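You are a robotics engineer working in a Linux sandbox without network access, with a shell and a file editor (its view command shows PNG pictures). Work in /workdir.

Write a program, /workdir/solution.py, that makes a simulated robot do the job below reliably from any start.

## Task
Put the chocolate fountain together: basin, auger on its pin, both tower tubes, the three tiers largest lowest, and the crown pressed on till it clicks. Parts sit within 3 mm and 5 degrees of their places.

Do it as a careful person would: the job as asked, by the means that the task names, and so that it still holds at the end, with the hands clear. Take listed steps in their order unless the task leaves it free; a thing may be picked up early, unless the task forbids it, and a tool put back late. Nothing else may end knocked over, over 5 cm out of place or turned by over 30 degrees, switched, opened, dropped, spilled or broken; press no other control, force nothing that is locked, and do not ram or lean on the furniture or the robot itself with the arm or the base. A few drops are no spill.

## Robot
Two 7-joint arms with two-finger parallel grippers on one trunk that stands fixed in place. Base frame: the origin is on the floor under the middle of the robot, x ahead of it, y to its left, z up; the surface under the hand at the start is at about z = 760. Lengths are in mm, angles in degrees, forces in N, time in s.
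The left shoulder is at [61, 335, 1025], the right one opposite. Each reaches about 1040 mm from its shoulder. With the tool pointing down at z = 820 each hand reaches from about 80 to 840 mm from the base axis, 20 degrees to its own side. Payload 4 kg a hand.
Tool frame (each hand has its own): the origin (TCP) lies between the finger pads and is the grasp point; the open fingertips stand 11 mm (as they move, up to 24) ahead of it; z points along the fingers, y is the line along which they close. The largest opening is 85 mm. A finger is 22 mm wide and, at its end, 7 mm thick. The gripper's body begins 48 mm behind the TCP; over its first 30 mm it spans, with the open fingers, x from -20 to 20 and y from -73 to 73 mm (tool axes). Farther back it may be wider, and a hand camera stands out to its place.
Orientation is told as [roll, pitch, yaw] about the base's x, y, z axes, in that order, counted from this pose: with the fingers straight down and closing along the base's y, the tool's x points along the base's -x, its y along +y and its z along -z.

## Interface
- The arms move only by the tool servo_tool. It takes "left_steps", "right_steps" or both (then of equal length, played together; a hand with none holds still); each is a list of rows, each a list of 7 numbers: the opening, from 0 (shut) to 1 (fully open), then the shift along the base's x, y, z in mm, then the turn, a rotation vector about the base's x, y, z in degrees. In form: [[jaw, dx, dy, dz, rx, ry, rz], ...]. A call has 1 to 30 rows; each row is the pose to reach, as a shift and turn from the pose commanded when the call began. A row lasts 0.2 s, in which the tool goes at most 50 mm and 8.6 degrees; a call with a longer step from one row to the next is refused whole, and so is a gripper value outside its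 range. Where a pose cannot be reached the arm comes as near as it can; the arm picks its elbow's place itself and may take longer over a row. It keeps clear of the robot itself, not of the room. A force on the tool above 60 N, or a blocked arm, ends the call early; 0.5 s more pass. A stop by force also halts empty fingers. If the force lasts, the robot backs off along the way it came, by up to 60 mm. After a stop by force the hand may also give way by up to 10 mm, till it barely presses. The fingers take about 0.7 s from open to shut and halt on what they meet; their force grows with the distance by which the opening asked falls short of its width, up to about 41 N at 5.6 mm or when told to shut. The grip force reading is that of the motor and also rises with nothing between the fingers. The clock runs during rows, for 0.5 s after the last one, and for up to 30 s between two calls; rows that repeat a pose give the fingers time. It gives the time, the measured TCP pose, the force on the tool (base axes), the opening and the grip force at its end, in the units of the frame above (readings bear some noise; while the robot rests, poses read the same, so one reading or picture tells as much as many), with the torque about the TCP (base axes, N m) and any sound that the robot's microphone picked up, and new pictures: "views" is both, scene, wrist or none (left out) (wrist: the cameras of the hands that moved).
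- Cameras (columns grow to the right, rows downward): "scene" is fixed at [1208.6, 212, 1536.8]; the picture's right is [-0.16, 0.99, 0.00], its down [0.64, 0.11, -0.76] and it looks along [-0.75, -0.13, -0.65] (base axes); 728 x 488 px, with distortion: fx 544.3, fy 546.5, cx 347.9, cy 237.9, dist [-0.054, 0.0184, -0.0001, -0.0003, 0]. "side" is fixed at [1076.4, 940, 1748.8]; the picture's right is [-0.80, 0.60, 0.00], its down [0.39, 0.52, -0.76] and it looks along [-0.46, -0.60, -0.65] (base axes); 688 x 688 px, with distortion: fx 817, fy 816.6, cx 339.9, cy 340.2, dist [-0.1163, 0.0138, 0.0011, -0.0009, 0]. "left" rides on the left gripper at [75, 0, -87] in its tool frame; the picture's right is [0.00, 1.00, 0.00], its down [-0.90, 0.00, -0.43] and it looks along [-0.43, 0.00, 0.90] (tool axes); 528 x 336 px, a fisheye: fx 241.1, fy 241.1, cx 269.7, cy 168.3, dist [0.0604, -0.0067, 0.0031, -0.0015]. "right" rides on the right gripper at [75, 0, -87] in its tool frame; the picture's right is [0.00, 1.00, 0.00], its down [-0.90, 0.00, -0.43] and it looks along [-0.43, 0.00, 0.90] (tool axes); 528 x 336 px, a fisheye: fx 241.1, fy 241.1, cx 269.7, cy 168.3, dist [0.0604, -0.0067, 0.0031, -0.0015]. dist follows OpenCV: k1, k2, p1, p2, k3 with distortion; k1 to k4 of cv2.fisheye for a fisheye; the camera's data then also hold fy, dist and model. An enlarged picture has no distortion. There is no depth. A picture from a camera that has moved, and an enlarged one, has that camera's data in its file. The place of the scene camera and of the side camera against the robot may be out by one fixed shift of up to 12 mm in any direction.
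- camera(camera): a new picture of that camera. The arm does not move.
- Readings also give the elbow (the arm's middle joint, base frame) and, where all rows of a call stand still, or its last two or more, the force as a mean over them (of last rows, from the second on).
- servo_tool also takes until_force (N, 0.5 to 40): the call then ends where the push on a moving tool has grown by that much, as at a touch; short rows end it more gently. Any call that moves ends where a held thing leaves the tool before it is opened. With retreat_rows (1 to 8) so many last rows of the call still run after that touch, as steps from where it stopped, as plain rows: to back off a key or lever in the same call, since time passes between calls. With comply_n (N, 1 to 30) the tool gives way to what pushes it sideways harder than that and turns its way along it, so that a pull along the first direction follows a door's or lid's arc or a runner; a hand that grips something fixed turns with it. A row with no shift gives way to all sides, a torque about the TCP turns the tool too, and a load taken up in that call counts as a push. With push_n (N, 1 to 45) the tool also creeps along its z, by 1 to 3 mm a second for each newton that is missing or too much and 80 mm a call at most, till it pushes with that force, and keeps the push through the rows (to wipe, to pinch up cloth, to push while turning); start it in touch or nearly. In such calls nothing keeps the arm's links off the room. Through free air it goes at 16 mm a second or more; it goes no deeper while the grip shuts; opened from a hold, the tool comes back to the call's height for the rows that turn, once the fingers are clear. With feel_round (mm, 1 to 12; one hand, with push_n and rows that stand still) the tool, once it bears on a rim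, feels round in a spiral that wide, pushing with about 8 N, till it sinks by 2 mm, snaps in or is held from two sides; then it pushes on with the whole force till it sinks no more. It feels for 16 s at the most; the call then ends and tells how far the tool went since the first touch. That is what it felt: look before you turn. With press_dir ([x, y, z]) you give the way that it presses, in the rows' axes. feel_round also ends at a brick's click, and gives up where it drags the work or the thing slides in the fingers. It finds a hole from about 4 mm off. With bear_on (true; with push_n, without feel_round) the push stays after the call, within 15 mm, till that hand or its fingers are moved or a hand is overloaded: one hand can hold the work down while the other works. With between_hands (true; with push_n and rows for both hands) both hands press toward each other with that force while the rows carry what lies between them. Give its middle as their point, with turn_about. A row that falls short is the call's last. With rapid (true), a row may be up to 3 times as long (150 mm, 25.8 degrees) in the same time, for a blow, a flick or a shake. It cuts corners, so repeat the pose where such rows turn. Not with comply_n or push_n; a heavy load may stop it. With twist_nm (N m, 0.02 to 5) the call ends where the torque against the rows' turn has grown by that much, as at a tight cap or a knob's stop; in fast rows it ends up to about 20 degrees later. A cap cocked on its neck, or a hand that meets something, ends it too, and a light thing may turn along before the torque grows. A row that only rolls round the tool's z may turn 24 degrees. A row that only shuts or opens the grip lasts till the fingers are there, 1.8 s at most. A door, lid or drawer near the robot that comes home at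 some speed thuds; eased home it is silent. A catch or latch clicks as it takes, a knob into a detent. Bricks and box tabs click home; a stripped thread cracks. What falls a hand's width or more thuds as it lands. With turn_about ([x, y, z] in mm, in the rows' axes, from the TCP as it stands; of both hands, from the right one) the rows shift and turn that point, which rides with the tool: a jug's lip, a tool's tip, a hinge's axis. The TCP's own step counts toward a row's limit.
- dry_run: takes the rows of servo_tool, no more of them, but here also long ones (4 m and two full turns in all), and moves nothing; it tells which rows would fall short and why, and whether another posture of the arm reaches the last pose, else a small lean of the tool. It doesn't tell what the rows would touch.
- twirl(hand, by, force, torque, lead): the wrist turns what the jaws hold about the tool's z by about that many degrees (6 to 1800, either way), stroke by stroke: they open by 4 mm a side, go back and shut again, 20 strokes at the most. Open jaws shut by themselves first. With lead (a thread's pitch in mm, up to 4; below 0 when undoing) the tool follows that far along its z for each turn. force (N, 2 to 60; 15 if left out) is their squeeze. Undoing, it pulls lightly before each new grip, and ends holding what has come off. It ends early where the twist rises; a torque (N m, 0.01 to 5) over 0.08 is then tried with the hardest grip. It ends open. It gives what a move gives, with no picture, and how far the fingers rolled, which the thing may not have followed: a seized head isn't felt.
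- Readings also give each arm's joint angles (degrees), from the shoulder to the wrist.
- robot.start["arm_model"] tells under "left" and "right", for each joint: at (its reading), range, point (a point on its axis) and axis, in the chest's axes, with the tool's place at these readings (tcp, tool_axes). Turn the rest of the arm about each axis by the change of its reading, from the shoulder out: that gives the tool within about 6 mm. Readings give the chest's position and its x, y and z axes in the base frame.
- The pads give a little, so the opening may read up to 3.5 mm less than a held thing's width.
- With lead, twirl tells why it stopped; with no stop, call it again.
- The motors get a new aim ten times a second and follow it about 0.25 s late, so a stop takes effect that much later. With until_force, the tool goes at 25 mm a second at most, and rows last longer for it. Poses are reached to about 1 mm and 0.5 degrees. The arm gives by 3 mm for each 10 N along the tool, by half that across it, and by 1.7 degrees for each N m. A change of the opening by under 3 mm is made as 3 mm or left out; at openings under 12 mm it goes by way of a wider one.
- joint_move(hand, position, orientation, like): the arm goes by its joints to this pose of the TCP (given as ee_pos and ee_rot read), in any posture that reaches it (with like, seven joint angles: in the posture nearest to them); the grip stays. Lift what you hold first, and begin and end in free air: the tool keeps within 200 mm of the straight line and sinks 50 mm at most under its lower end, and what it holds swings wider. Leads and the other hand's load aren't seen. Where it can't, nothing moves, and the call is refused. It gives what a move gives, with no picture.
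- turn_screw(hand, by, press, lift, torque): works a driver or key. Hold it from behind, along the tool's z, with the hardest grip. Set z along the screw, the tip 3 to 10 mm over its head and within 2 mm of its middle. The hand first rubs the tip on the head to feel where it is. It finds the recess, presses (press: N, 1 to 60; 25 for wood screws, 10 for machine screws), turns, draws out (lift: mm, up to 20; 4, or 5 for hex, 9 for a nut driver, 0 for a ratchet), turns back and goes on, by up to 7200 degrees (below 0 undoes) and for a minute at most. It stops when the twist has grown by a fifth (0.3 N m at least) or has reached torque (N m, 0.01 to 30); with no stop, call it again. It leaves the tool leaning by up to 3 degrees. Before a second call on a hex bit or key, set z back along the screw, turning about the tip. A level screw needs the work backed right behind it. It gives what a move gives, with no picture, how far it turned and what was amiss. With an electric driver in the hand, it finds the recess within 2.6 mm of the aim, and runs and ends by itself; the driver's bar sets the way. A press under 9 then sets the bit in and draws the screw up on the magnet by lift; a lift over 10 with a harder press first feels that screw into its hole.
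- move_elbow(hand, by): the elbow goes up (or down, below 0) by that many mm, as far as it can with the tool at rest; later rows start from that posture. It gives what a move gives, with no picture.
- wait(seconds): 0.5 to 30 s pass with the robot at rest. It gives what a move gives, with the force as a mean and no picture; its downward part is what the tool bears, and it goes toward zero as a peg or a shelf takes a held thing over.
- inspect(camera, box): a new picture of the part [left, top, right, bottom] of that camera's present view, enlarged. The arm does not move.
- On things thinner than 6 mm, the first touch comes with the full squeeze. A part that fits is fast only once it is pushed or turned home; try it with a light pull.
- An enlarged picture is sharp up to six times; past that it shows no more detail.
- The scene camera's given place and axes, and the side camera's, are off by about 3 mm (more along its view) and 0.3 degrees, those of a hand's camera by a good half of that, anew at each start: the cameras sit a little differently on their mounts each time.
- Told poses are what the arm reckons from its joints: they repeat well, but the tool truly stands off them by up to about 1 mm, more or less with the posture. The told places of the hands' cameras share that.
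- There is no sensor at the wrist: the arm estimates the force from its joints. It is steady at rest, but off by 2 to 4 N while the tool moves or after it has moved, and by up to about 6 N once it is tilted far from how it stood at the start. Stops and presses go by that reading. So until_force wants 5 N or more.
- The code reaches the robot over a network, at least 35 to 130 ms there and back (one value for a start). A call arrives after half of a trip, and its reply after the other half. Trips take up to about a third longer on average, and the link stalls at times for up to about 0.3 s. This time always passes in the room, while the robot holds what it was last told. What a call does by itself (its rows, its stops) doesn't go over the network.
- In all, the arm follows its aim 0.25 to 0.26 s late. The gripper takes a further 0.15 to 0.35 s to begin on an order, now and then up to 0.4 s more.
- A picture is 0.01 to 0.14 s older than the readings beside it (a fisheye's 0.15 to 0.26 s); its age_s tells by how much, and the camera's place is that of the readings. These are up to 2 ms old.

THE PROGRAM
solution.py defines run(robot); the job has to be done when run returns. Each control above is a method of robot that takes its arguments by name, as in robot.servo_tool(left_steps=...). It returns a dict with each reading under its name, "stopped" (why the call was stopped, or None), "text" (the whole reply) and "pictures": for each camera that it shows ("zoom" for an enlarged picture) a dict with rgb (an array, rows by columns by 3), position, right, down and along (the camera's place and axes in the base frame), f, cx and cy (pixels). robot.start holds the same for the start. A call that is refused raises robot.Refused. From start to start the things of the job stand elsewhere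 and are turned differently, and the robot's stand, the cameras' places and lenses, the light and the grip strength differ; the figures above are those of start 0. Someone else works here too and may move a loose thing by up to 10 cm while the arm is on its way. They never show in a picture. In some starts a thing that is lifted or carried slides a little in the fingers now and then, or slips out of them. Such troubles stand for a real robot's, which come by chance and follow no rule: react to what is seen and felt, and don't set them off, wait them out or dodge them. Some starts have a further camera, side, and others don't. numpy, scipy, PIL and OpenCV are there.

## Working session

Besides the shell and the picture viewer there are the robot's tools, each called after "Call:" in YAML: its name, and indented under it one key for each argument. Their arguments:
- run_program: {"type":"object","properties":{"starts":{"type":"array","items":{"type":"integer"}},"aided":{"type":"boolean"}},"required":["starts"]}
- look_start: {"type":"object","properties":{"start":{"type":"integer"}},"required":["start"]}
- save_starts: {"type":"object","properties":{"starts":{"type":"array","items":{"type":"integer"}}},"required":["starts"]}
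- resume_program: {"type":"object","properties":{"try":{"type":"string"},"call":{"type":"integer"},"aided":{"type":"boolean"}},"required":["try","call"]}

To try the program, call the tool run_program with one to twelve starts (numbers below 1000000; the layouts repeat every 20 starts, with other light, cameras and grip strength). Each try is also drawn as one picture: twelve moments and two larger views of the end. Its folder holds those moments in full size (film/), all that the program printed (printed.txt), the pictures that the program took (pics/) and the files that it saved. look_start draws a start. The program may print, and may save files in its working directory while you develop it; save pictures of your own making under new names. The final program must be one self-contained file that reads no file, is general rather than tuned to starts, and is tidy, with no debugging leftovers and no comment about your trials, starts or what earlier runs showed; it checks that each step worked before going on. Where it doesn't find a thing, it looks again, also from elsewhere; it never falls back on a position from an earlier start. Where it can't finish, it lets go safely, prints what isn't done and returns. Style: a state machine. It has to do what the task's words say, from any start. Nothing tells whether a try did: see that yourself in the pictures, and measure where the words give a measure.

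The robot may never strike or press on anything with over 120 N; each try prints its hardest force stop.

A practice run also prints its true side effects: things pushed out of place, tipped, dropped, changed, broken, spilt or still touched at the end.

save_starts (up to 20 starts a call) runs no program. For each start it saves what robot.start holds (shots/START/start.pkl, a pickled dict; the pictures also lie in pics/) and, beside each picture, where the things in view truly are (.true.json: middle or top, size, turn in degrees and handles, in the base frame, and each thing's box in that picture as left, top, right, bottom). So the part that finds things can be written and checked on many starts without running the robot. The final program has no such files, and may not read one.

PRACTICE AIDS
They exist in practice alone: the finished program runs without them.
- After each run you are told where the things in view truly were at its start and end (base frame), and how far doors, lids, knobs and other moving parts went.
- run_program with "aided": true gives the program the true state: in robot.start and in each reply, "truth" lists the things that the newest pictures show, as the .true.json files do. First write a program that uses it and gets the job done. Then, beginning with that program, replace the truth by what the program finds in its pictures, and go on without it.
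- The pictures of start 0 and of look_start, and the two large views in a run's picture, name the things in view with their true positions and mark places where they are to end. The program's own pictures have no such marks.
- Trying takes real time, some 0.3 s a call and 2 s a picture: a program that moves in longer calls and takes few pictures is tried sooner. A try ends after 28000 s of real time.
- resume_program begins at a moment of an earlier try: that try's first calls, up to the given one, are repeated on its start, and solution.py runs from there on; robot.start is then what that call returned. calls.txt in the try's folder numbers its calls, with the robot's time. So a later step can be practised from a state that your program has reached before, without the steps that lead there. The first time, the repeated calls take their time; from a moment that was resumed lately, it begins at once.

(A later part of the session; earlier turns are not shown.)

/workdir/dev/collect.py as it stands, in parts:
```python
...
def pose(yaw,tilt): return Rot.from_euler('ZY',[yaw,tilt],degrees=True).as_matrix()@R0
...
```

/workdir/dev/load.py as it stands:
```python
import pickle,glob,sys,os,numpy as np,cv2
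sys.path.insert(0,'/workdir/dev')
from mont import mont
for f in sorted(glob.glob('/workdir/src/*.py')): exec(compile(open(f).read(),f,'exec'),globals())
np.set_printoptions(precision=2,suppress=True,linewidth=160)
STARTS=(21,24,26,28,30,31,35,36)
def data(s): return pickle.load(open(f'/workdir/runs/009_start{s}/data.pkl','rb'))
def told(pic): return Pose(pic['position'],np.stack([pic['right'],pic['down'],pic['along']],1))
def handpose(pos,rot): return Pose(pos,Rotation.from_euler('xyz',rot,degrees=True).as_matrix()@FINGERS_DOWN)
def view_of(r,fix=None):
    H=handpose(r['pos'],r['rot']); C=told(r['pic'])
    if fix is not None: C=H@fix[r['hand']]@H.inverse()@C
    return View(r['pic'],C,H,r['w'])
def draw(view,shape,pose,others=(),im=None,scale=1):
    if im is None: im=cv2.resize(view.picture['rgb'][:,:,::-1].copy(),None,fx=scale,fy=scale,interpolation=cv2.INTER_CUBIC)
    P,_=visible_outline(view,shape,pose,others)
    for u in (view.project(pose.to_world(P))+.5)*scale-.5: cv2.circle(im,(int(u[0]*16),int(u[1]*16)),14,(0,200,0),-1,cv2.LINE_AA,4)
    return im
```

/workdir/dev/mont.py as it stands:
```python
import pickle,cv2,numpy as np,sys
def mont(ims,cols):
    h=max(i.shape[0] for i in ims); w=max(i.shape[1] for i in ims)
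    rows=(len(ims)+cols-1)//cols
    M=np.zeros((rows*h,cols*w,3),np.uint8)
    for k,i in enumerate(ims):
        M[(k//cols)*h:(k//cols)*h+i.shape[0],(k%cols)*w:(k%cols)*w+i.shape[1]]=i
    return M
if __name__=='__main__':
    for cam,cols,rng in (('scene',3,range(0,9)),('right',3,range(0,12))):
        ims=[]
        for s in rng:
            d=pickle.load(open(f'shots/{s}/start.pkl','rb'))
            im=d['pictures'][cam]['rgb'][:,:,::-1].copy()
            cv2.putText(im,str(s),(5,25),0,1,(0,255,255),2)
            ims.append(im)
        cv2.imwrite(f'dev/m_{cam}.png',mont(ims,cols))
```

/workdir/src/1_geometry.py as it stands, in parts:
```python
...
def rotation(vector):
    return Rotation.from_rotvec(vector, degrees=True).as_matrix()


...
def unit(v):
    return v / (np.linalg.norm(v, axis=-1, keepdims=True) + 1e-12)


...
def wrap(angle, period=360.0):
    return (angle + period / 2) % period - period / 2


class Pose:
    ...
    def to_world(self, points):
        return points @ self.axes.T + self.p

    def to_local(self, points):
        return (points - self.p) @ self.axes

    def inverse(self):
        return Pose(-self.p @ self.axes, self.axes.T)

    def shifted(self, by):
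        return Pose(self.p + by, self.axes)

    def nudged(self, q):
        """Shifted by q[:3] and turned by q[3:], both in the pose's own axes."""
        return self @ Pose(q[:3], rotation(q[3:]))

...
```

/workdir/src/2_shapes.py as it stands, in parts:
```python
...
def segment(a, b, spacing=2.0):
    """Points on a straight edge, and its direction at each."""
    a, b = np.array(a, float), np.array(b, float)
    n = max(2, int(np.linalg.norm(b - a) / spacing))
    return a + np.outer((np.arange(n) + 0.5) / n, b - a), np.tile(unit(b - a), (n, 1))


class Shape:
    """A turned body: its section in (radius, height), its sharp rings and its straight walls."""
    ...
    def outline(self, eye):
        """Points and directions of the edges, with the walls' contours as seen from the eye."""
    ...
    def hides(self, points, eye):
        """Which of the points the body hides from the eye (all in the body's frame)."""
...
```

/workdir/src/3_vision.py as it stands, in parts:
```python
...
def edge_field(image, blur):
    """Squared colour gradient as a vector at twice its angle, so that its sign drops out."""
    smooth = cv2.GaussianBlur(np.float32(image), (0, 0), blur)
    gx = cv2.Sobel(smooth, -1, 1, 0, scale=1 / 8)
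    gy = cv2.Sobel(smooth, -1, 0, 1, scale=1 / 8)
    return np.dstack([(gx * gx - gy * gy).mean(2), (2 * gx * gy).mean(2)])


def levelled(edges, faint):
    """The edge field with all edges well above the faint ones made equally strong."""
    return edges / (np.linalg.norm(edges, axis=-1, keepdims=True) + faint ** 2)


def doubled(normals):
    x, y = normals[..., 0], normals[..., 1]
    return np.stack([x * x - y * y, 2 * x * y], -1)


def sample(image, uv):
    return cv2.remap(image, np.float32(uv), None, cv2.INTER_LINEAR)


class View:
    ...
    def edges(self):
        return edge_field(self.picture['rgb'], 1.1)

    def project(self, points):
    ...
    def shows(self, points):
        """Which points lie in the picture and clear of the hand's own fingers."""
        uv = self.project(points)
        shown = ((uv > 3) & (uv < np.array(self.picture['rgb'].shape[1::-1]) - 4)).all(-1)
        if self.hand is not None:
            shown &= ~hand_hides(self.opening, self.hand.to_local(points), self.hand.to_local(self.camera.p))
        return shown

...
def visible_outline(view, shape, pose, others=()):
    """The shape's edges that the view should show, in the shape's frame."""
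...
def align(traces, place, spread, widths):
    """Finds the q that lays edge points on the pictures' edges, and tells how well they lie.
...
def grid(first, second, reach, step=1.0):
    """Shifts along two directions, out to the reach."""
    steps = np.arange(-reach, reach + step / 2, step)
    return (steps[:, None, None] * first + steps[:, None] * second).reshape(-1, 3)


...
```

```bash
cd /workdir; cat > src/2c_parts.py <<'E'
def square(half, height):
    corners = [(half, half), (-half, half), (-half, -half), (half, -half)]
    return [segment([*a, height], [*b, height], 0.8) for a, b in zip(corners, corners[1:] + corners[:1])]


def dome(radius, neck, bore, shoulder, hub, height):
    """A tier: a dome that carries a neck, with a hub that reaches down inside it."""
    a = np.linspace(0, np.arccos(neck / radius), 7)
    outside = np.stack([radius * np.cos(a), shoulder * np.sin(a) / np.sin(a[-1])], 1)
    section = [*outside, (neck, height), (bore, height), (bore, hub), (neck, hub), *(outside[::-1] - [2, 2]).clip(0)]
    return Shape(section, [(radius, 0), (neck, height), (bore, height)], [(neck, shoulder + 2, height)])


BASE = Shape([(0, 0), (70, 0), (66.1, 46), (63, 50), (12, 50), (12, 64), (10, 66), (3, 66), (3, 84), (0, 84)],
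             [(63, 50), (66.1, 46), (10, 66), (12, 64)])
PIN = Shape([(0, 0), (3, 0), (3, 84), (0, 84)], [], other_edges=square(2.6, 84))
BASIN = Shape([(12.3, 0), (60, 0), (82.5, 34), (82.5, 36), (80, 36), (58.7, 3), (15.5, 3), (15.5, 15), (12.3, 15)],
              [(82.5, 36), (80, 36), (58.7, 3), (15.5, 15), (12.3, 15)])
WIDE_TUBE = Shape([(16, 0), (19, 0), (19, 46), (23, 46), (23, 50), (19, 50), (19, 75), (18, 76), (17, 76), (16, 75)],
                  [(19, 0), (23, 46), (23, 50), (19, 50), (18, 76), (17, 76), (16, 75)],
                  [(19, 0, 46), (23, 46, 50), (19, 50, 75)])
NARROW_TUBE = Shape([(12.7, 0), (15.5, 0), (15.5, 14), (19, 14), (19, 24), (15.5, 24), (15.5, 87), (14.3, 88), (12.7, 88)],
                    [(15.5, 0), (19, 14), (19, 24), (15.5, 24), (14.3, 88), (12.7, 88)],
                    [(15.5, 0, 14), (19, 14, 24), (15.5, 24, 87)])
LARGE_TIER = dome(58, 23, 19.5, 20, 15, 38)
MEDIUM_TIER = dome(46, 19, 16.1, 16.5, 14, 41)
SMALL_TIER = dome(35, 19, 16.1, 14, 11, 35)
CROWN = Shape([(16, 0), (19, 0), (19, 13), (27, 20), (26.5, 22), (16, 15)], [(26.7, 22), (16, 15), (19, 0)], [(19, 0, 13)])


E
cat >> dev/load.py <<'E'
SH={'fountain basin':'BASIN','large fountain tier':'LARGE_TIER','medium fountain tier':'MEDIUM_TIER','small fountain tier':'SMALL_TIER','fountain crown':'CROWN','wide tower tube':'WIDE_TUBE','narrow tower tube':'NARROW_TUBE','auger':'AUGER'}
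SH={k:globals()[v] for k,v in SH.items() if v in globals()}
CAM=Pose([75,0,-87])
def calib(s):
    f=f'/workdir/dev/fix{s}.pkl'
    if os.path.exists(f): return {h:Pose(*v) for h,v in pickle.load(open(f,'rb')).items()}
    D=data(s); B=np.array(D['T']['chocolate fountain base']['centre']); B[2]=760; out={}
    for h in SIDE:
        views=[view_of(r) for r in D['calib'] if r['hand']==h]; pose=Pose(B)
        def place(q,v): return v.hand@CAM.nudged(q[:6]).inverse().inverse().inverse().inverse()@Pose([0,0,0]) if 0 else v.hand@CAM@CAM.nudged(q[:6]).inverse()@v.hand.inverse()@pose.shifted(q[6:9])
        q,m=align([(v,*visible_outline(v,BASE,pose)) for v in views],place,[2,2,2,.2,.2,.2,3,3,.3],(3,3,3,2,2,2)+FINE)
        out[h]=CAM.nudged(q[:6])@CAM.inverse(); print(s,h,q,m)
    pickle.dump({h:(v.p,v.axes) for h,v in out.items()},open(f,'wb')); return out
def true_pose(t):
    return Pose([*t['centre'][:2],t['foot_top_z'][0]],rotation([0,0,t['yaw']]))
E
cat > dev/t2.py <<'E'
from load import *
# ring maps: score over (r,z) for each part from all look zooms
maps={}
rs=None
for s in STARTS:
    D=data(s); fix=calib(s)
    for n,sh in SH.items():
        recs=[r for r in D['look'] if r['name']==n]
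        t=(recs[0]['truth'] or [D['T'][n]])[0]
        if t['tilt']>5: continue
        views=[view_of(r,fix) for r in recs]; P0=true_pose(t)
        P,m=fit(views,sh,P0,[2,2,.3,0,0,0],grid(np.eye(3)[0],np.eye(3)[1],8))
        print(s,n[:12],P.p-P0.p,round(m,2),end=' | ')
        for ring in sh.edges:
            pass
        rr=np.arange(8,sh.radius+3,.1); out=[]
        for k,(pts,T) in enumerate(sh.edges):
            r0=np.hypot(*pts[0,:2]); z0=pts[0,2]
            def pl(d,v): return Pose(P.p+P.z*d[1],P.axes@np.diag([1+d[0]/r0]*2+[1]))
            tr=[]
            for v in views:
                ok=v.shows(P.to_world(pts))&~sh.hides(pts,P.to_local(v.camera.p)); tr.append((v,pts[ok],T[ok]))
            d,mm=align(tr,pl,[2,3],FINE[2:]); out+=[r0+d[0],z0+d[1],mm]
        maps.setdefault(n,[]).append(out)
    print()
for n,v in maps.items(): print(n); print(np.median(v,0).reshape(-1,3).T); print(np.std(v,0).reshape(-1,3).T[:2])
E
cd dev; time python3 t2.py
```

```text
21 left [0.03 1.9  1.17 0.2  0.03 0.06 1.07 0.75 1.04] 0.8190624244535933
21 right [ 0.88 -1.6   0.72  0.06 -0.37  0.09 -0.29  0.79  0.6 ] 0.8561398165392572
21 fountain bas [1.72 0.28 0.52] 0.46 | 21 large founta [1.11 0.84 0.07] 0.77 | 21 medium fount [0.16 0.89 0.14] 0.66 | 21 small founta [ 0.17  0.67 -0.24] 0.52 | 21 fountain cro [ 0.5   0.65 -0.15] 0.58 | 21 wide tower t [-0.42  1.45  0.05] 0.59 | 21 narrow tower [ 0.34  1.15 -0.38] 0.55 | 
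24 left [-0.03 -1.13 -2.47  0.02  0.13  0.29 -0.44  0.07  0.98] 0.8633304279515873
24 right [-2.14 -0.9  -2.55 -0.01  0.22 -0.15  0.92 -0.05  0.59] 0.873566775099219
24 fountain bas [-0.45 -0.07  0.47] 0.45 | 24 large founta [-0.85 -0.52  0.06] 0.78 | 24 medium fount [ 1.16 -0.59  0.1 ] 0.68 | 24 small founta [ 0.55  0.07 -0.13] 0.57 | 24 fountain cro [ 1.48 -0.94 -0.14] 0.65 | 24 wide tower t [-0.13  0.31 -0.1 ] 0.58 | 
26 left [ 1.22  0.37  0.36  0.04 -0.01 -0.06  0.78  1.05  1.03] 0.85717118194042
26 right [-3.14 -1.63  1.17 -0.05  0.04  0.05  0.43 -1.16  0.47] 0.8443815492889116
26 fountain bas [0.79 0.38 0.56] 0.49 | 26 large founta [0.85 1.13 0.08] 0.76 | 26 medium fount [ 0.66 -0.63  0.23] 0.66 | 26 small founta [ 0.09 -0.93  0.09] 0.44 | 26 fountain cro [ 0.52 -1.97 -0.12] 0.6 | 26 wide tower t [ 0.12 -1.18 -0.22] 0.58 | 26 narrow tower [-0.37 -0.63  0.25] 0.59 | 
28 left [ 1.22  0.81 -0.51 -0.   -0.03  0.06 -0.6  -0.    1.46] 0.7895356128099431
28 right [-1.35  1.03  2.17  0.17  0.16  0.05 -0.09  1.28  0.26] 0.8646501120558248
28 fountain bas [-1.05 -0.61  0.61] 0.47 | 28 large founta [-1.66 -0.01  0.16] 0.7 | 28 medium fount [0.27 0.48 0.05] 0.69 | 28 small founta [-0.12  0.92  0.05] 0.47 | 28 fountain cro [-0.75  1.31 -0.11] 0.57 | 28 wide tower t [-0.29  1.62 -0.15] 0.61 | 28 narrow tower [-0.16  1.34 -0.04] 0.61 | 
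30 left [-2.13  1.1   3.36  0.27  0.06 -0.17  1.04  1.26  0.79] 0.856422811312328
30 right [-0.47  0.21 -2.25 -0.01  0.03  0.05  0.   -0.11  0.44] 0.8031763007614177
30 fountain bas [0.93 0.96 0.54] 0.47 | 30 large founta [0.82 0.44 0.06] 0.79 | 30 medium fount [ 0.13  0.36 -0.05] 0.65 | 30 small founta [ 0.05  0.17 -0.12] 0.62 | 30 fountain cro [ 1.02 -0.74 -0.16] 0.65 | 30 wide tower t [0.14 0.26 0.09] 0.64 | 
31 left [-1.79  0.57  2.21 -0.08  0.04  0.13 -0.12 -0.33  0.95] 0.8246873595685763
31 right [-0.09 -0.89 -0.57 -0.25  0.2  -0.06 -0.64  0.79  0.83] 0.8044634906766951
31 fountain bas [ 0.73 -0.73  0.47] 0.49 | 31 large founta [-0.54 -1.01 -0.06] 0.75 | 31 medium fount [-1.3   1.08  0.16] 0.57 | 31 small founta [-1.73  0.69  0.36] 0.54 | 31 fountain cro [-0.8   0.86 -0.15] 0.63 | 31 wide tower t [-0.45  0.09 -0.18] 0.56 | 31 narrow tower [-0.31  0.56  0.23] 0.56 | 
35 left [-0.9   0.72  1.64  0.04 -0.06 -0.03 -0.67 -1.44  0.63] 0.8758860806962224
35 right [ 2.3   0.49 -1.47  0.02  0.13 -0.06  0.06  0.41  0.66] 0.858976108235018
35 fountain bas [-0.16 -2.25  0.6 ] 0.51 | 35 large founta [ 0.07 -2.27  0.03] 0.79 | 35 medium fount [0.19 0.45 0.15] 0.69 | 35 small founta [-0.67  1.13 -0.04] 0.43 | 35 fountain cro [-0.21  0.29 -0.12] 0.61 | 35 wide tower t [-0.26  0.75  0.17] 0.62 | 
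36 left [ 1.35  1.19 -1.96  0.34 -0.05 -0.17  0.77  1.08  0.56] 0.8303484682066264
36 right [-0.26 -0.46  2.08 -0.02  0.08 -0.06 -0.22 -0.28  0.41] 0.8400774764043479
36 fountain bas [1.06 1.02 0.52] 0.51 | 36 large founta [ 0.53  0.27 -0.12] 0.79 | 36 medium fount [ 0.41 -0.39  0.13] 0.68 | 36 small founta [-0.13 -1.08 -0.27] 0.65 | 36 fountain cro [ 0.29 -1.15 -0.09] 0.66 | 36 narrow tower [-0.28 -0.21  0.2 ] 0.61 | 
fountain basin
[[83.68 80.62 58.6  14.45 12.43]
 [35.96 35.08  3.27 14.05 14.39]
 [ 0.96  0.94  0.88  0.8   0.95]]
[[0.21 0.22 0.1  0.59 0.03]
 [0.63 0.72 0.44 0.42 0.49]]
large fountain tier
[[58.06 22.78 19.59]
 [-0.18 37.82 37.86]
 [ 0.92  0.57  0.99]]
[[0.13 0.05 0.03]
 [0.73 0.58 0.67]]
medium fountain tier
[[46.02 19.21 16.08]
 [ 0.23 41.27 41.76]
 [ 0.72  0.48  0.97]]
[[0.07 0.04 0.05]
 [0.5  0.64 0.45]]
small fountain tier
[[35.08 19.3  16.08]
 [-0.44 34.88 34.84]
 [ 0.5   0.62  0.75]]
[[0.06 0.04 0.05]
 [0.49 0.61 0.6 ]]
fountain crown
[[26.24 16.05 19.  ]
 [22.78 14.94  0.  ]
 [ 0.91  0.97  0.  ]]
[[0.06 0.04 0.  ]
 [0.62 0.57 0.  ]]
wide tower tube
[[19.26 22.95 23.12 19.08 17.99 17.6  16.79]
 [-0.02 47.98 49.19 49.45 75.83 76.71 73.3 ]
 [ 0.38  0.84  0.65  0.74  0.75  0.78  0.59]]
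[[0.21 0.09 0.1  0.14 0.1  0.15 0.2 ]
 [0.34 0.59 0.58 0.45 0.15 0.32 0.89]]
narrow tower tube
[[15.74 19.04 19.27 15.5  14.57 12.61]
 [-0.07 13.17 23.48 22.4  88.15 88.7 ]
 [ 0.72  0.56  0.66  0.58  0.73  0.69]]
[[0.38 0.19 0.09 0.18 0.07 0.04]
 [0.26 1.73 2.06 1.94 1.63 0.62]]
real	0m6.703s
user	0m6.585s
sys	0m0.320s
```

```bash
cd /workdir/dev; cat > t3.py <<'E'
from load import *
T,out=pickle.load(open('../runs/002_start0/explore.pkl','rb'))
E=pickle.load(open('../runs/004_start0/explore.pkl','rb'))
E=E[1] if isinstance(E,tuple) else E
print([k for k in E if k[0]=='auger'])
F=pickle.load(open('../runs/005_start0/explore.pkl','rb'))[1]
ims=[out['auger',0][1],out['auger',1][1],E['auger','own'][1],E['auger','side'][1],F['auger','over'][1]]
D=data(26); ims+= [[r for r in D['look'] if r['name']=='auger'][1]['pic']]
for i in ims: print(i['position'],i['along'],i['right'])
print(T['auger'])
cv2.imwrite('e1.png',mont([i['rgb'][:,:,::-1] for i in ims],3))
E
python3 t3.py
```

```text
[('auger', 'own'), ('auger', 'side'), ('auger', 'foot')]
[ 531.8  -76.8 1059.4] [ 0.43  0.   -0.9 ] [-0.  1.  0.]
[ 401.5  -77.1 1029.1] [ 0.43  0.   -0.9 ] [-0.  1.  0.]
[ 492.5  -76.6 1136.3] [ 0.43  0.   -0.9 ] [0. 1. 0.]
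[ 375.6    9.9 1258.6] [ 0.43  0.   -0.9 ] [-0.  1.  0.]
[ 429.1   77.4 1083.8] [ 0.43 -0.04 -0.9 ] [ 0.09  1.   -0.  ]
[ 360.4 -154.8 1148. ] [ 0.43 -0.   -0.9 ] [-0.  1. -0.]
{'name': 'auger', 'centre': [568.0, -77.0, 842.0], 'size': [23.0, 23.0, 140.0], 'yaw': -85.0, 'tilt': 0, 'foot_top_z': [772.0, 912.0]}
```

View /workdir/dev/e1.png

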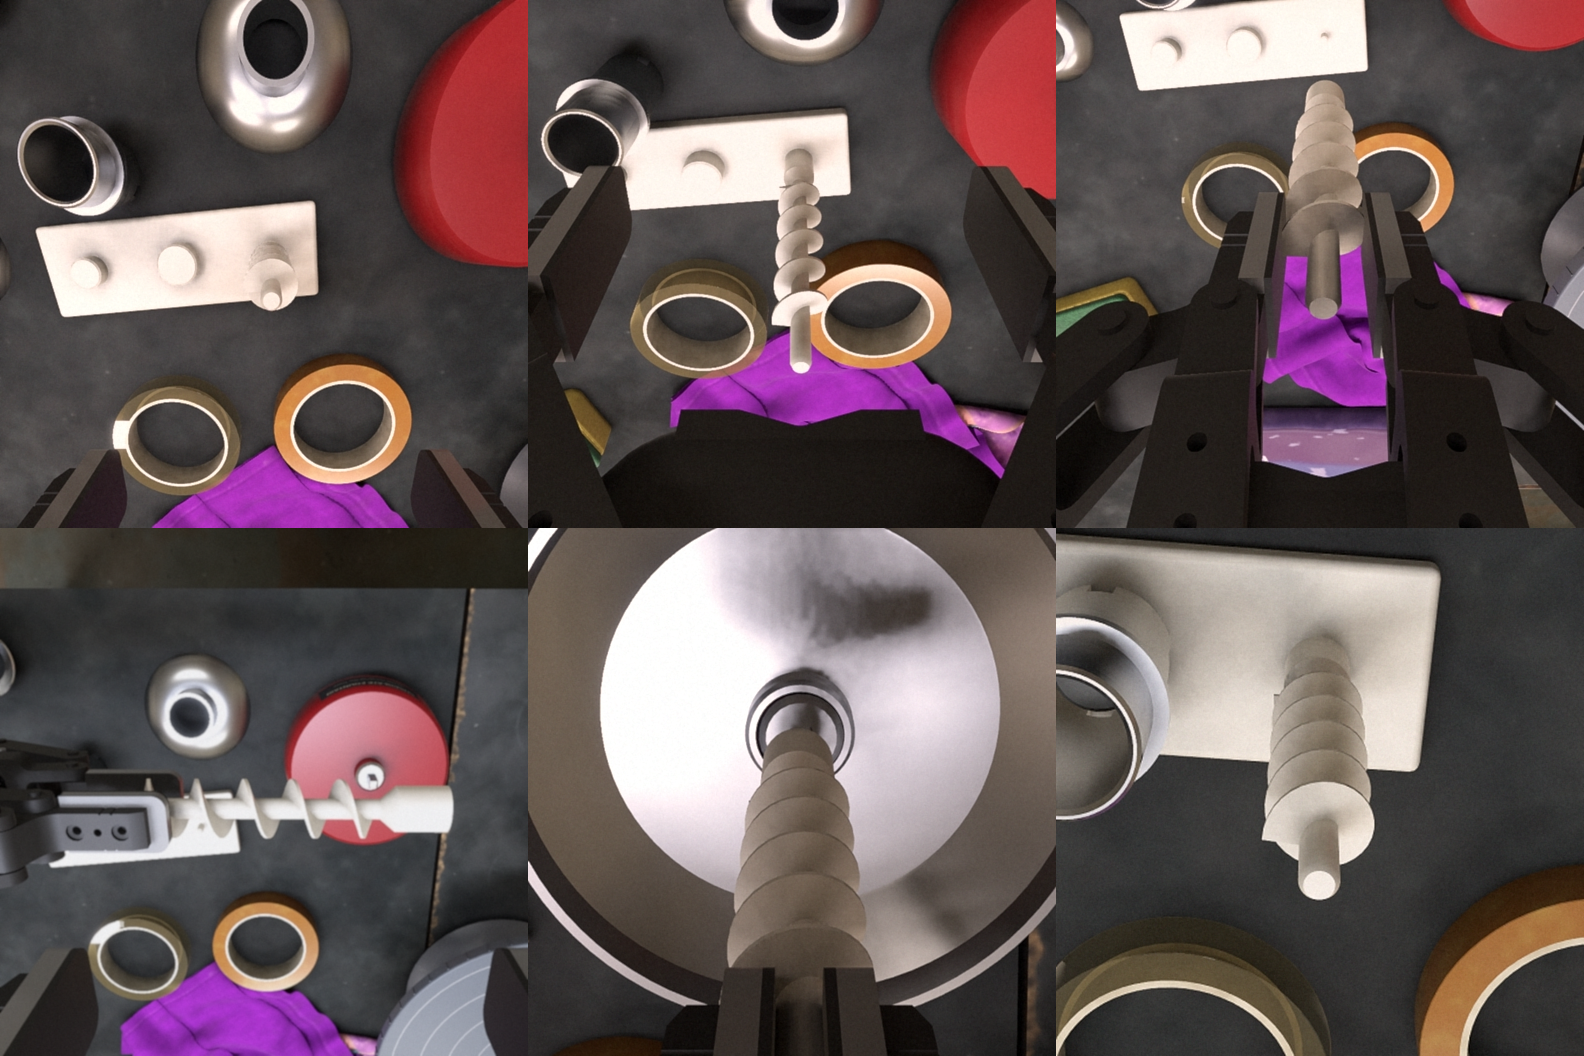

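```bash
cd /workdir; cat > src/2c_parts.py <<'E'
def square(half, height):
    corners = [(half, half), (-half, half), (-half, -half), (half, -half)]
    return [segment([*a, height], [*b, height], 0.8) for a, b in zip(corners, corners[1:] + corners[:1])]


def dome(radius, neck, bore, shoulder, hub, height):
    """A tier: a dome that carries a neck, with a hub that reaches down inside it."""
    a = np.linspace(0, np.arccos(neck / radius), 7)
    outside = np.stack([radius * np.cos(a), shoulder * np.sin(a) / np.sin(a[-1])], 1)
    section = [*outside, (neck, height), (bore, height), (bore, hub), (neck, hub), *(outside[::-1] - [2, 2]).clip(0)]
    return Shape(section, [(radius, 0), (neck, height), (bore, height)], [(neck, shoulder + 2, height)])


class Screw(Shape):
    """The auger: a hub, a shaft and a flight that starts and ends on the x side, square to its socket."""

    FLIGHT, PITCH, START, TURNS = 11.5, 19.0, 26.0, 5

    def __init__(self):
        a = np.linspace(0, 2 * np.pi * self.TURNS, 36 * self.TURNS)
        helix = np.stack([self.FLIGHT * np.cos(a), self.FLIGHT * np.sin(a), self.START + self.PITCH * a / (2 * np.pi)], 1)
        end = helix[-1, 2]
        super().__init__([(0, 0), (9.25, 0), (9.25, 22), (4, 28), (4, 139.5), (3.5, 140), (0, 140)],
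                         [(9.25, 0), (3.5, 140)], [(9.25, 0, 22), (4, end, 139)],
                         [(helix, unit(np.gradient(helix, axis=0))), segment([5, 0, end], [11, 0, end], 0.5)])
        self.radius = self.FLIGHT

    def contains(self, points):
        x, y, z = np.moveaxis(points, -1, 0)
        off = wrap(z - self.START - self.PITCH * np.arctan2(y, x) / (2 * np.pi), self.PITCH)
        turns = (z - off - self.START) / self.PITCH
        flight = (np.hypot(x, y) < self.FLIGHT - 0.4) & (abs(off + 0.6) < 0.5) & (turns > 0) & (turns < self.TURNS)
        return flight | super().contains(points)


BASE = Shape([(0, 0), (70, 0), (66.1, 46), (63, 50), (12, 50), (12, 64), (10, 66), (3, 66), (3, 84), (0, 84)],
             [(63, 50), (66.1, 46), (10, 66), (12, 64)])
PIN = Shape([(0, 0), (3, 0), (3, 84), (0, 84)], [], other_edges=square(2.6, 84))
BASIN = Shape([(12.4, 0), (60, 0), (83.6, 34), (83.6, 36), (80.6, 35), (58.6, 3), (15.5, 3), (15.5, 14.5), (12.4, 14.5)],
              [(83.6, 36), (80.6, 35), (58.6, 3.2), (14.5, 14.5), (12.4, 14.5)])
AUGER = Screw()
WIDE_TUBE = Shape([(16, 0), (19, 0), (19, 46), (23, 46), (23, 50), (19, 50), (19, 75), (18, 76), (17, 76), (16, 75)],
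                  [(19, 0), (23, 46), (23, 50), (19, 50), (19, 75), (17.8, 76), (16.5, 75)],
                  [(19, 0, 46), (23, 46, 50), (19, 50, 75)])
NARROW_TUBE = Shape([(12.6, 0), (15.5, 0), (15.5, 14), (19, 14), (19, 24), (15.5, 24), (15.5, 87), (14.5, 88), (12.6, 88)],
                    [(15.5, 0), (19, 14), (19, 24), (15.5, 24), (14.5, 88), (12.6, 88)],
                    [(15.5, 0, 14), (19, 14, 24), (15.5, 24, 87)])
LARGE_TIER = dome(58, 22.8, 19.6, 20, 15, 38)
MEDIUM_TIER = dome(46, 19.2, 16.1, 16.5, 14, 41)
SMALL_TIER = dome(35, 19.2, 16.1, 14, 11, 35)
CROWN = Shape([(16, 0), (19, 0), (19, 13), (27, 21), (26.2, 22), (16, 15)], [(26.3, 22), (16, 15), (19, 0)], [(19, 0, 13)])


E
cd dev; cat > t4.py <<'E'
from load import *
ims=[];res=[]
for s in STARTS:
    D=data(s); fix=calib(s); n='auger'
    recs=[r for r in D['look'] if r['name']==n]
    t=(recs[0]['truth'] or [D['T'][n]])[0]
    views=[view_of(r,fix) for r in recs]; P0=true_pose(t)
    P,m=fit(views,AUGER,P0,[2,2,1,0,0,5],grid(np.eye(3)[0],np.eye(3)[1],4,.5))
    line=[]
    for k in (1,2,3):
        pts,T=AUGER.edges[k]
        def pl(d,v): return Pose(P.p+P.z*d[1],P.axes@rotation([0,0,d[3]])@np.diag([1+d[0]/10]*2+[1+d[2]/100]))
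        tr=[]
        for v in views:
            ok=v.shows(P.to_world(pts))&~AUGER.hides(pts,P.to_local(v.camera.p)); tr.append((v,pts[ok],T[ok]))
        d,mm=align(tr,pl,[[2,3,1e-4,1e-4],[2,3,3,1e-4],[1e-4,1e-4,1e-4,10]][k-1],FINE[2:]); line+=[*d,mm]
    res.append(line)
    print(s,P.p-P0.p,round(P.yaw-P0.yaw,1),round(m,2))
    if len(ims)<6: ims+=[draw(v,AUGER,P,scale=1.5)[130:,150:650] for v in views]
print(np.median(res,0).reshape(3,5),np.std(res,0).reshape(3,5))
cv2.imwrite('e1.png',mont(ims,3))
E
python3 t4.py
```

```text
21 [-0.17  0.6  -1.91] 0.4 0.5
24 [ 0.65  0.37 -0.39] 0.5 0.43
26 [-0.19 -1.5   0.1 ] 0.5 0.56
28 [ 0.55  1.55 -1.73] 1.3 0.54
30 [ 0.94  0.45 -0.89] 0.7 0.46
31 [ 0.69  0.53 -2.35] 1.5 0.46
35 [0.34 0.46 0.08] 0.9 0.49
36 [ 0.15  0.13 -1.3 ] 0.9 0.51
[[-0.97  0.44  0.    0.    0.73]
 [ 0.05  0.35 -0.42 -0.    0.52]
 [-0.    0.    0.   -0.03  0.31]] [[0.16 0.16 0.   0.   0.11]
 [0.04 0.38 0.38 0.   0.05]
 [0.   0.   0.   0.09 0.05]]
```

View /workdir/dev/e1.png

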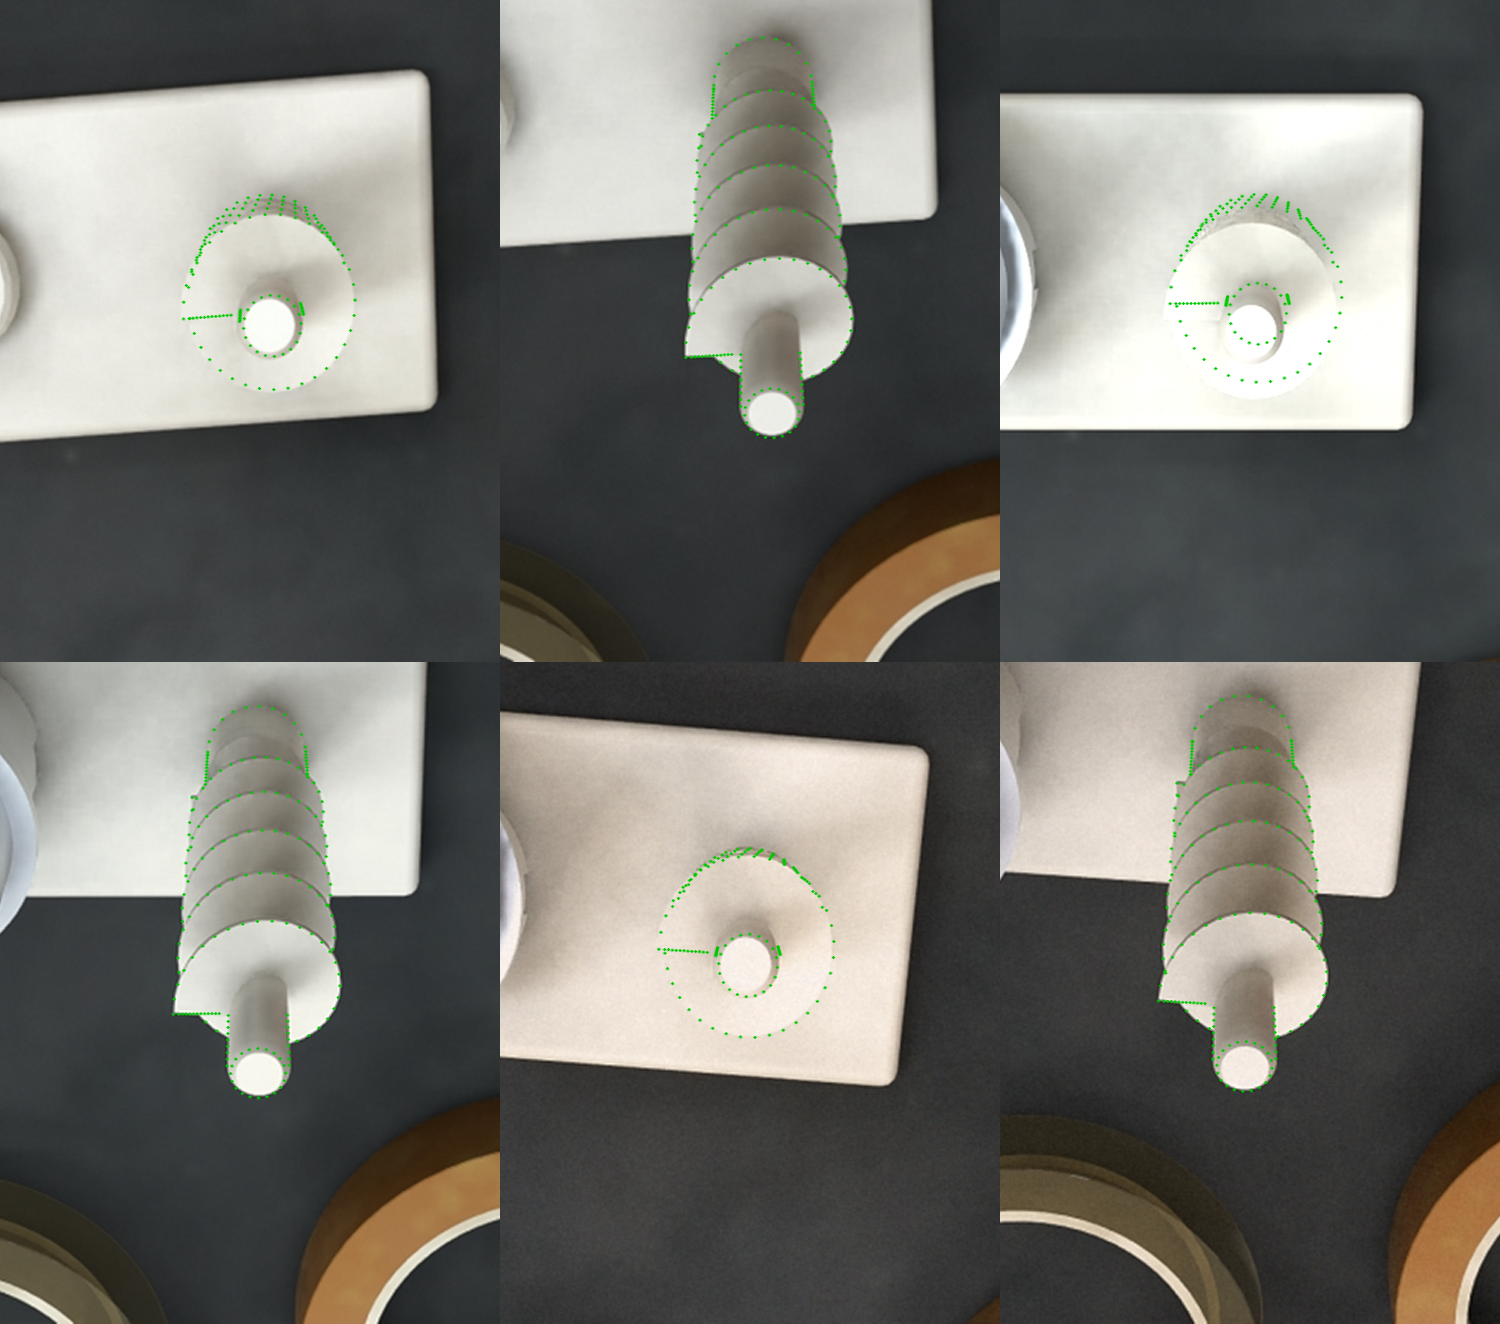

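```bash
cd /workdir; python3 - <<'E'
p='src/2c_parts.py'; s=open(p).read()
s=s.replace("11.5, 19.0, 26.0, 5","11.5, 18.92, 26.2, 5").replace("(4, 139.5), (3.5, 140), (0, 140)]","(4, 138.6), (2.6, 140), (0, 140)]").replace("[(9.25, 0), (3.5, 140)], [(9.25, 0, 22), (4, end, 139)]","[(9.25, 0), (4, 138.6), (2.6, 140)], [(9.25, 0, 22), (4, end, 138)]")
open(p,'w').write(s)
E
cat > src/4_survey.py <<'E'
# ---------------------------------------------------------------------------- finding things

class Survey:
    """Several views from above, laid over each other in level planes across the table."""

    CORNER, SIZE, CELL = np.array([120.0, -760.0]), (390, 780), 2.0
    FINE_CELL, REACH = 1.5, 1.2

    def __init__(self, views):
        self.views = views
        self.flats = [self.flatten(view) for view in views]
        self.layers = {}

    def flatten(self, view):
        """The view as a camera that looks straight down would have it: edges, their weight and bare table."""
        height = view.camera.p[2] - TABLE
        count = int(self.REACH * height / (2 * self.FINE_CELL))
        steps = (np.arange(count) - (count - 1) / 2) * 4 * self.FINE_CELL
        dx, dy = np.meshgrid(steps, steps, indexing='ij')
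        points = view.camera.p + np.dstack([dx, dy, 0 * dx - height])

        def enlarge(coarse):
            return cv2.resize(np.float32(coarse), (4 * count, 4 * count))

        image = np.float32(sample(view.picture['rgb'], enlarge(view.project(points))))
        shown = enlarge(cv2.erode(np.uint8(view.shows(points)), np.ones((3, 3)))) > 0.5
        weight = shown * enlarge((1 + (dx ** 2 + dy ** 2) / height ** 2) ** -3)
        edges = levelled(edge_field(image, 0.8), 5.0) * weight[..., None]
        on_table = shown & (enlarge(points[..., 0]) > 250) & (weight > 0.2)
        table = np.median(image[on_table if on_table.any() else shown], axis=0)
        relative = cv2.GaussianBlur(image, (0, 0), 0.8) / table
        bare = shown & (relative.max(2) < 1.4) & (np.ptp(relative, axis=2) < 0.35)
        return np.float32(np.dstack([edges, weight, bare]))

    def lay(self, z, channels, cell=CELL):
        """Each view's channels as they fall on the plane at that height."""
        size = tuple(int(n * self.CELL / cell) for n in self.SIZE[::-1])
        for view, flat in zip(self.views, self.flats):
            eye = view.camera.p
            gain = (eye[2] - TABLE) / max(eye[2] - z, 1) / self.FINE_CELL
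            x, y = (self.CORNER - eye[:2]) * gain + (len(flat) - 1) / 2
            warp = np.array([[gain * cell, 0, y], [0, gain * cell, x]])
            yield cv2.warpAffine(flat, warp, size, flags=cv2.INTER_LINEAR | cv2.WARP_INVERSE_MAP)[..., channels]

    def edges_at(self, z):
        if z not in self.layers:
            total = sum(self.lay(z, slice(0, 3)))
            edges = cv2.GaussianBlur(total[..., :2] / (total[..., 2:] + 0.2), (0, 0), 0.7)
            self.layers[z] = np.pad(edges, ((90, 90), (90, 90), (0, 0)))
        return self.layers[z]

    def score(self, shape, pose, stride=1):
        """How well the shape's edges match, for each shift of the pose to a cell of the table."""
        eye = pose.to_local(np.array([0, 0, TABLE + 400]))
        points, directions = shape.outline(eye)
        keep = ~shape.hides(points, eye) & (abs(directions @ pose.axes[2]) < 0.5)
        points, directions = pose.to_world(points[keep]), directions[keep] @ pose.axes.T
        rows, columns = self.SIZE
        total = 0
        for point, normal in zip(points, -doubled(unit(directions[:, :2]))):
            i, j = np.int32(np.round(point[:2] / self.CELL)) + 90
            edges = self.edges_at(4 * round(point[2] / 4))[i:i + rows:stride, j:j + columns:stride]
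            total = total + edges[..., 0] * np.float32(normal[0]) + edges[..., 1] * np.float32(normal[1])
        return total / len(points)

    def candidates(self, shape, rests, count, stride=1):
        """The most likely poses of the shape, given the ways in which it may rest."""
        scores = np.array([self.score(shape, rest, stride) for rest in rests])
        best = scores.max(0)
        peaks = np.argwhere(best == ndimage.maximum_filter(best, 15 // stride))
        peaks = peaks[np.argsort(-best[tuple(peaks.T)])[:count]]
        return [(rests[scores[:, i, j].argmax()].shifted([*(self.CORNER + self.CELL * stride * np.array([i, j])), 0]), best[i, j])
                for i, j in peaks]


def standing(shape, level=TABLE):
    return Pose([0, 0, level])


def lying(shape, yaw, pitch=2.0):
    """On its side, with the middle over the origin and the top end toward the yaw."""
    axes = rotation([0, 0, yaw]) @ rotation([0, 90 + pitch, 0])
    r, z = shape.section.T
    height = TABLE + (r * np.cos(np.radians(pitch)) + (z - shape.height / 2) * np.sin(np.radians(pitch))).max()
    return Pose(UP * height - axes[:, 2] * shape.height / 2, axes)


E
cd dev; cat > t5.py <<'E'
from load import *
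import time
for s in STARTS:
    D=data(s); fix=calib(s); t0=time.time()
    S=Survey([view_of(r,fix) for r in D['survey']]); print('---',s,round(time.time()-t0,1))
    for n,sh in SH.items():
        t=D['T'][n]; t0=time.time(); c=np.array(t['centre'])
        sets=[([standing(sh),standing(sh,772)] if 'tube' in n or n=='auger' else [standing(sh)],1)]
        if 'tube' in n: sets.append(([lying(sh,y) for y in range(0,360,10)],2))
        for rests,stride in sets:
            C=S.candidates(sh,rests,4,stride); o=''
            for P,sc in C:
                mid=P.to_world(UP*sh.height/2); hit=np.linalg.norm(mid-c)<9
                vs=sorted([v for v in S.views if v.shows(mid[None])[0]],key=lambda v:np.linalg.norm((v.camera.p-mid)[:2]))[:4]
                Q,m=fit(vs,sh,P,[2,2,1,0,0,0] if stride==1 else [1,3,3,5,2,0])
                o+=f" {'*' if hit else ' '}{sc:.2f}/{m:.2f}"
            print(f'{n[:10]:10} {"L" if stride>1 else " "}{"lying" if t["tilt"]>5 else "     "}',o,end=' ||' if 'tube' in n and stride==1 else '\n')
E
time python3 t5.py
```

```text
--- 21 1.5
fountain b          0.10/0.05  0.09/0.05  0.09/0.05  0.09/0.05
large foun          0.13/0.05  0.12/0.05  0.12/0.04  0.11/0.05
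medium fou          0.14/0.04  0.14/0.04  0.13/0.06  0.13/0.04
small foun          0.15/0.07  0.14/0.05  0.13/0.07  0.13/0.04
fountain c          0.19/0.09  0.18/0.08  0.17/0.10  0.17/0.05
wide tower          0.16/0.05  0.15/0.07  0.14/0.09  0.14/0.08 ||wide tower L        0.23/0.11  0.20/0.13  0.20/0.08  0.20/0.09
narrow tow          0.15/0.07  0.15/0.08  0.14/0.07  0.14/0.08 ||narrow tow L        0.26/0.08  0.23/0.16  0.22/0.10  0.19/0.10
auger               0.13/0.06  0.12/0.04  0.11/0.08  0.11/0.08
--- 24 2.0
fountain b          0.09/0.05  0.09/0.07  0.08/0.05  0.08/0.04
large foun          0.13/0.04  0.13/0.05  0.12/0.05  0.11/0.07
medium fou          0.16/0.07  0.14/0.04  0.12/0.05  0.12/0.06
small foun          0.15/0.03  0.15/0.07  0.14/0.05  0.14/0.04
fountain c          0.19/0.04  0.18/0.11  0.17/0.08  0.17/0.08
wide tower          0.18/0.05  0.15/0.06  0.13/0.04  0.13/0.07 ||wide tower L        0.24/0.09  0.21/0.06  0.20/0.16  0.18/0.14
narrow tow  lying   0.18/0.06  0.16/0.06  0.15/0.03  0.15/0.07 ||narrow tow Llying   0.26/0.09  0.24/0.03  0.22/0.06  0.21/0.04
auger               0.14/0.05  0.12/0.06  0.12/0.08  0.12/0.08
--- 26 2.2
fountain b          0.12/0.04  0.11/0.06  0.10/0.05  0.10/0.04
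large foun          0.14/0.04  0.12/0.10  0.12/0.04  0.11/0.05
medium fou          0.15/0.07  0.13/0.04  0.13/0.07  0.12/0.08
small foun          0.14/0.04  0.14/0.05  0.14/0.07  0.13/0.04
fountain c          0.18/0.08  0.17/0.06  0.16/0.08  0.16/0.09
wide tower          0.17/0.04  0.15/0.07  0.13/0.04  0.13/0.06 ||wide tower L        0.20/0.14  0.19/0.14  0.19/0.09  0.18/0.10
narrow tow          0.17/0.05  0.14/0.06  0.14/0.07  0.13/0.03 ||narrow tow L        0.24/0.09  0.22/0.12  0.20/0.07  0.19/0.08
auger               0.12/0.12  0.11/0.08  0.11/0.07  0.11/0.04
--- 28 1.7
fountain b          0.10/0.06  0.10/0.04  0.09/0.06  0.09/0.05
large foun          0.12/0.04  0.12/0.05  0.12/0.06  0.12/0.04
medium fou          0.15/0.06  0.14/0.05  0.14/0.08  0.14/0.10
small foun          0.15/0.05  0.14/0.06  0.14/0.06  0.14/0.05
fountain c          0.18/0.09  0.17/0.04  0.17/0.09  0.17/0.06
wide tower          0.18/0.06  0.17/0.04  0.16/0.04  0.15/0.05 ||wide tower L        0.22/0.09  0.21/0.14  0.21/0.07  0.21/0.10
narrow tow          0.20/0.06  0.19/0.04  0.17/0.04  0.15/0.06 ||narrow tow L        0.22/0.05  0.19/0.06  0.19/0.03  0.19/0.11
auger               0.16/0.06  0.15/0.07  0.12/0.07  0.12/0.08
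--- 30 2.0
fountain b          0.12/0.04  0.11/0.03  0.11/0.05  0.11/0.04
large foun          0.14/0.05  0.14/0.04  0.13/0.07  0.11/0.05
medium fou          0.14/0.05  0.14/0.06  0.14/0.06  0.14/0.05
small foun          0.17/0.07  0.14/0.07  0.14/0.04  0.13/0.03
fountain c          0.19/0.08  0.17/0.05  0.17/0.08  0.16/0.08
wide tower          0.15/0.05  0.15/0.05  0.15/0.11  0.14/0.04 ||wide tower L        0.22/0.12  0.22/0.12  0.22/0.16  0.21/0.16
narrow tow  lying   0.16/0.16  0.15/0.03  0.14/0.04  0.14/0.06 ||narrow tow Llying   0.26/0.08  0.25/0.09  0.24/0.08  0.24/0.04
auger               0.13/0.07  0.13/0.05  0.12/0.05  0.11/0.07
--- 31 1.8
fountain b          0.10/0.06  0.10/0.06  0.09/0.11  0.08/0.13
large foun          0.14/0.05  0.12/0.06  0.11/0.04  0.11/0.03
medium fou          0.15/0.05  0.13/0.06  0.12/0.06  0.12/0.07
small foun          0.13/0.06  0.13/0.06  0.13/0.05  0.12/0.04
fountain c          0.17/0.03  0.17/0.04  0.16/0.07  0.15/0.06
wide tower          0.15/0.07  0.12/0.07  0.12/0.03  0.12/0.06 ||wide tower L        0.20/0.08  0.20/0.10  0.20/0.10  0.19/0.13
narrow tow          0.13/0.04  0.13/0.07  0.12/0.11  0.12/0.07 ||narrow tow L        0.21/0.05  0.19/0.11  0.19/0.08  0.19/0.09
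auger               0.13/0.07  0.12/0.05  0.12/0.04  0.12/0.05
--- 35 1.4
fountain b          0.12/0.04  0.12/0.06  0.11/0.04  0.11/0.05
large foun          0.15/0.04  0.13/0.04  0.12/0.04  0.12/0.05
medium fou          0.14/0.07  0.13/0.06  0.13/0.03  0.12/0.07
small foun          0.14/0.04  0.14/0.05  0.13/0.07  0.13/0.06
fountain c          0.18/0.08  0.17/0.06  0.17/0.08  0.16/0.05
wide tower          0.16/0.04  0.15/0.06  0.14/0.05  0.14/0.05 ||wide tower L        0.22/0.15  0.22/0.04  0.21/0.11  0.20/0.14
narrow tow  lying   0.16/0.02  0.14/0.04  0.14/0.07  0.14/0.04 ||narrow tow Llying   0.23/0.03  0.23/0.13  0.20/0.13  0.20/0.03
auger               0.13/0.05  0.12/0.04  0.11/0.11  0.11/0.06
--- 36 1.9
fountain b          0.11/0.05  0.10/0.05  0.10/0.06  0.10/0.03
large foun          0.15/0.04  0.12/0.06  0.11/0.07  0.11/0.06
medium fou          0.13/0.04  0.13/0.05  0.13/0.04  0.12/0.06
small foun          0.13/0.06  0.13/0.06  0.13/0.06  0.13/0.06
fountain c          0.18/0.08  0.17/0.04  0.16/0.07  0.16/0.08
wide tower  lying   0.15/0.06  0.14/0.03  0.13/0.06  0.13/0.05 ||wide tower Llying  *0.21/0.11  0.20/0.12  0.20/0.10  0.19/0.10
narrow tow          0.17/0.05  0.14/0.05  0.14/0.07  0.13/0.05 ||narrow tow L        0.25/0.09  0.23/0.12  0.22/0.05  0.20/0.11
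auger               0.11/0.05  0.11/0.05  0.11/0.05  0.11/0.05
real	1m19.229s
user	1m24.113s
sys	0m1.819s
```

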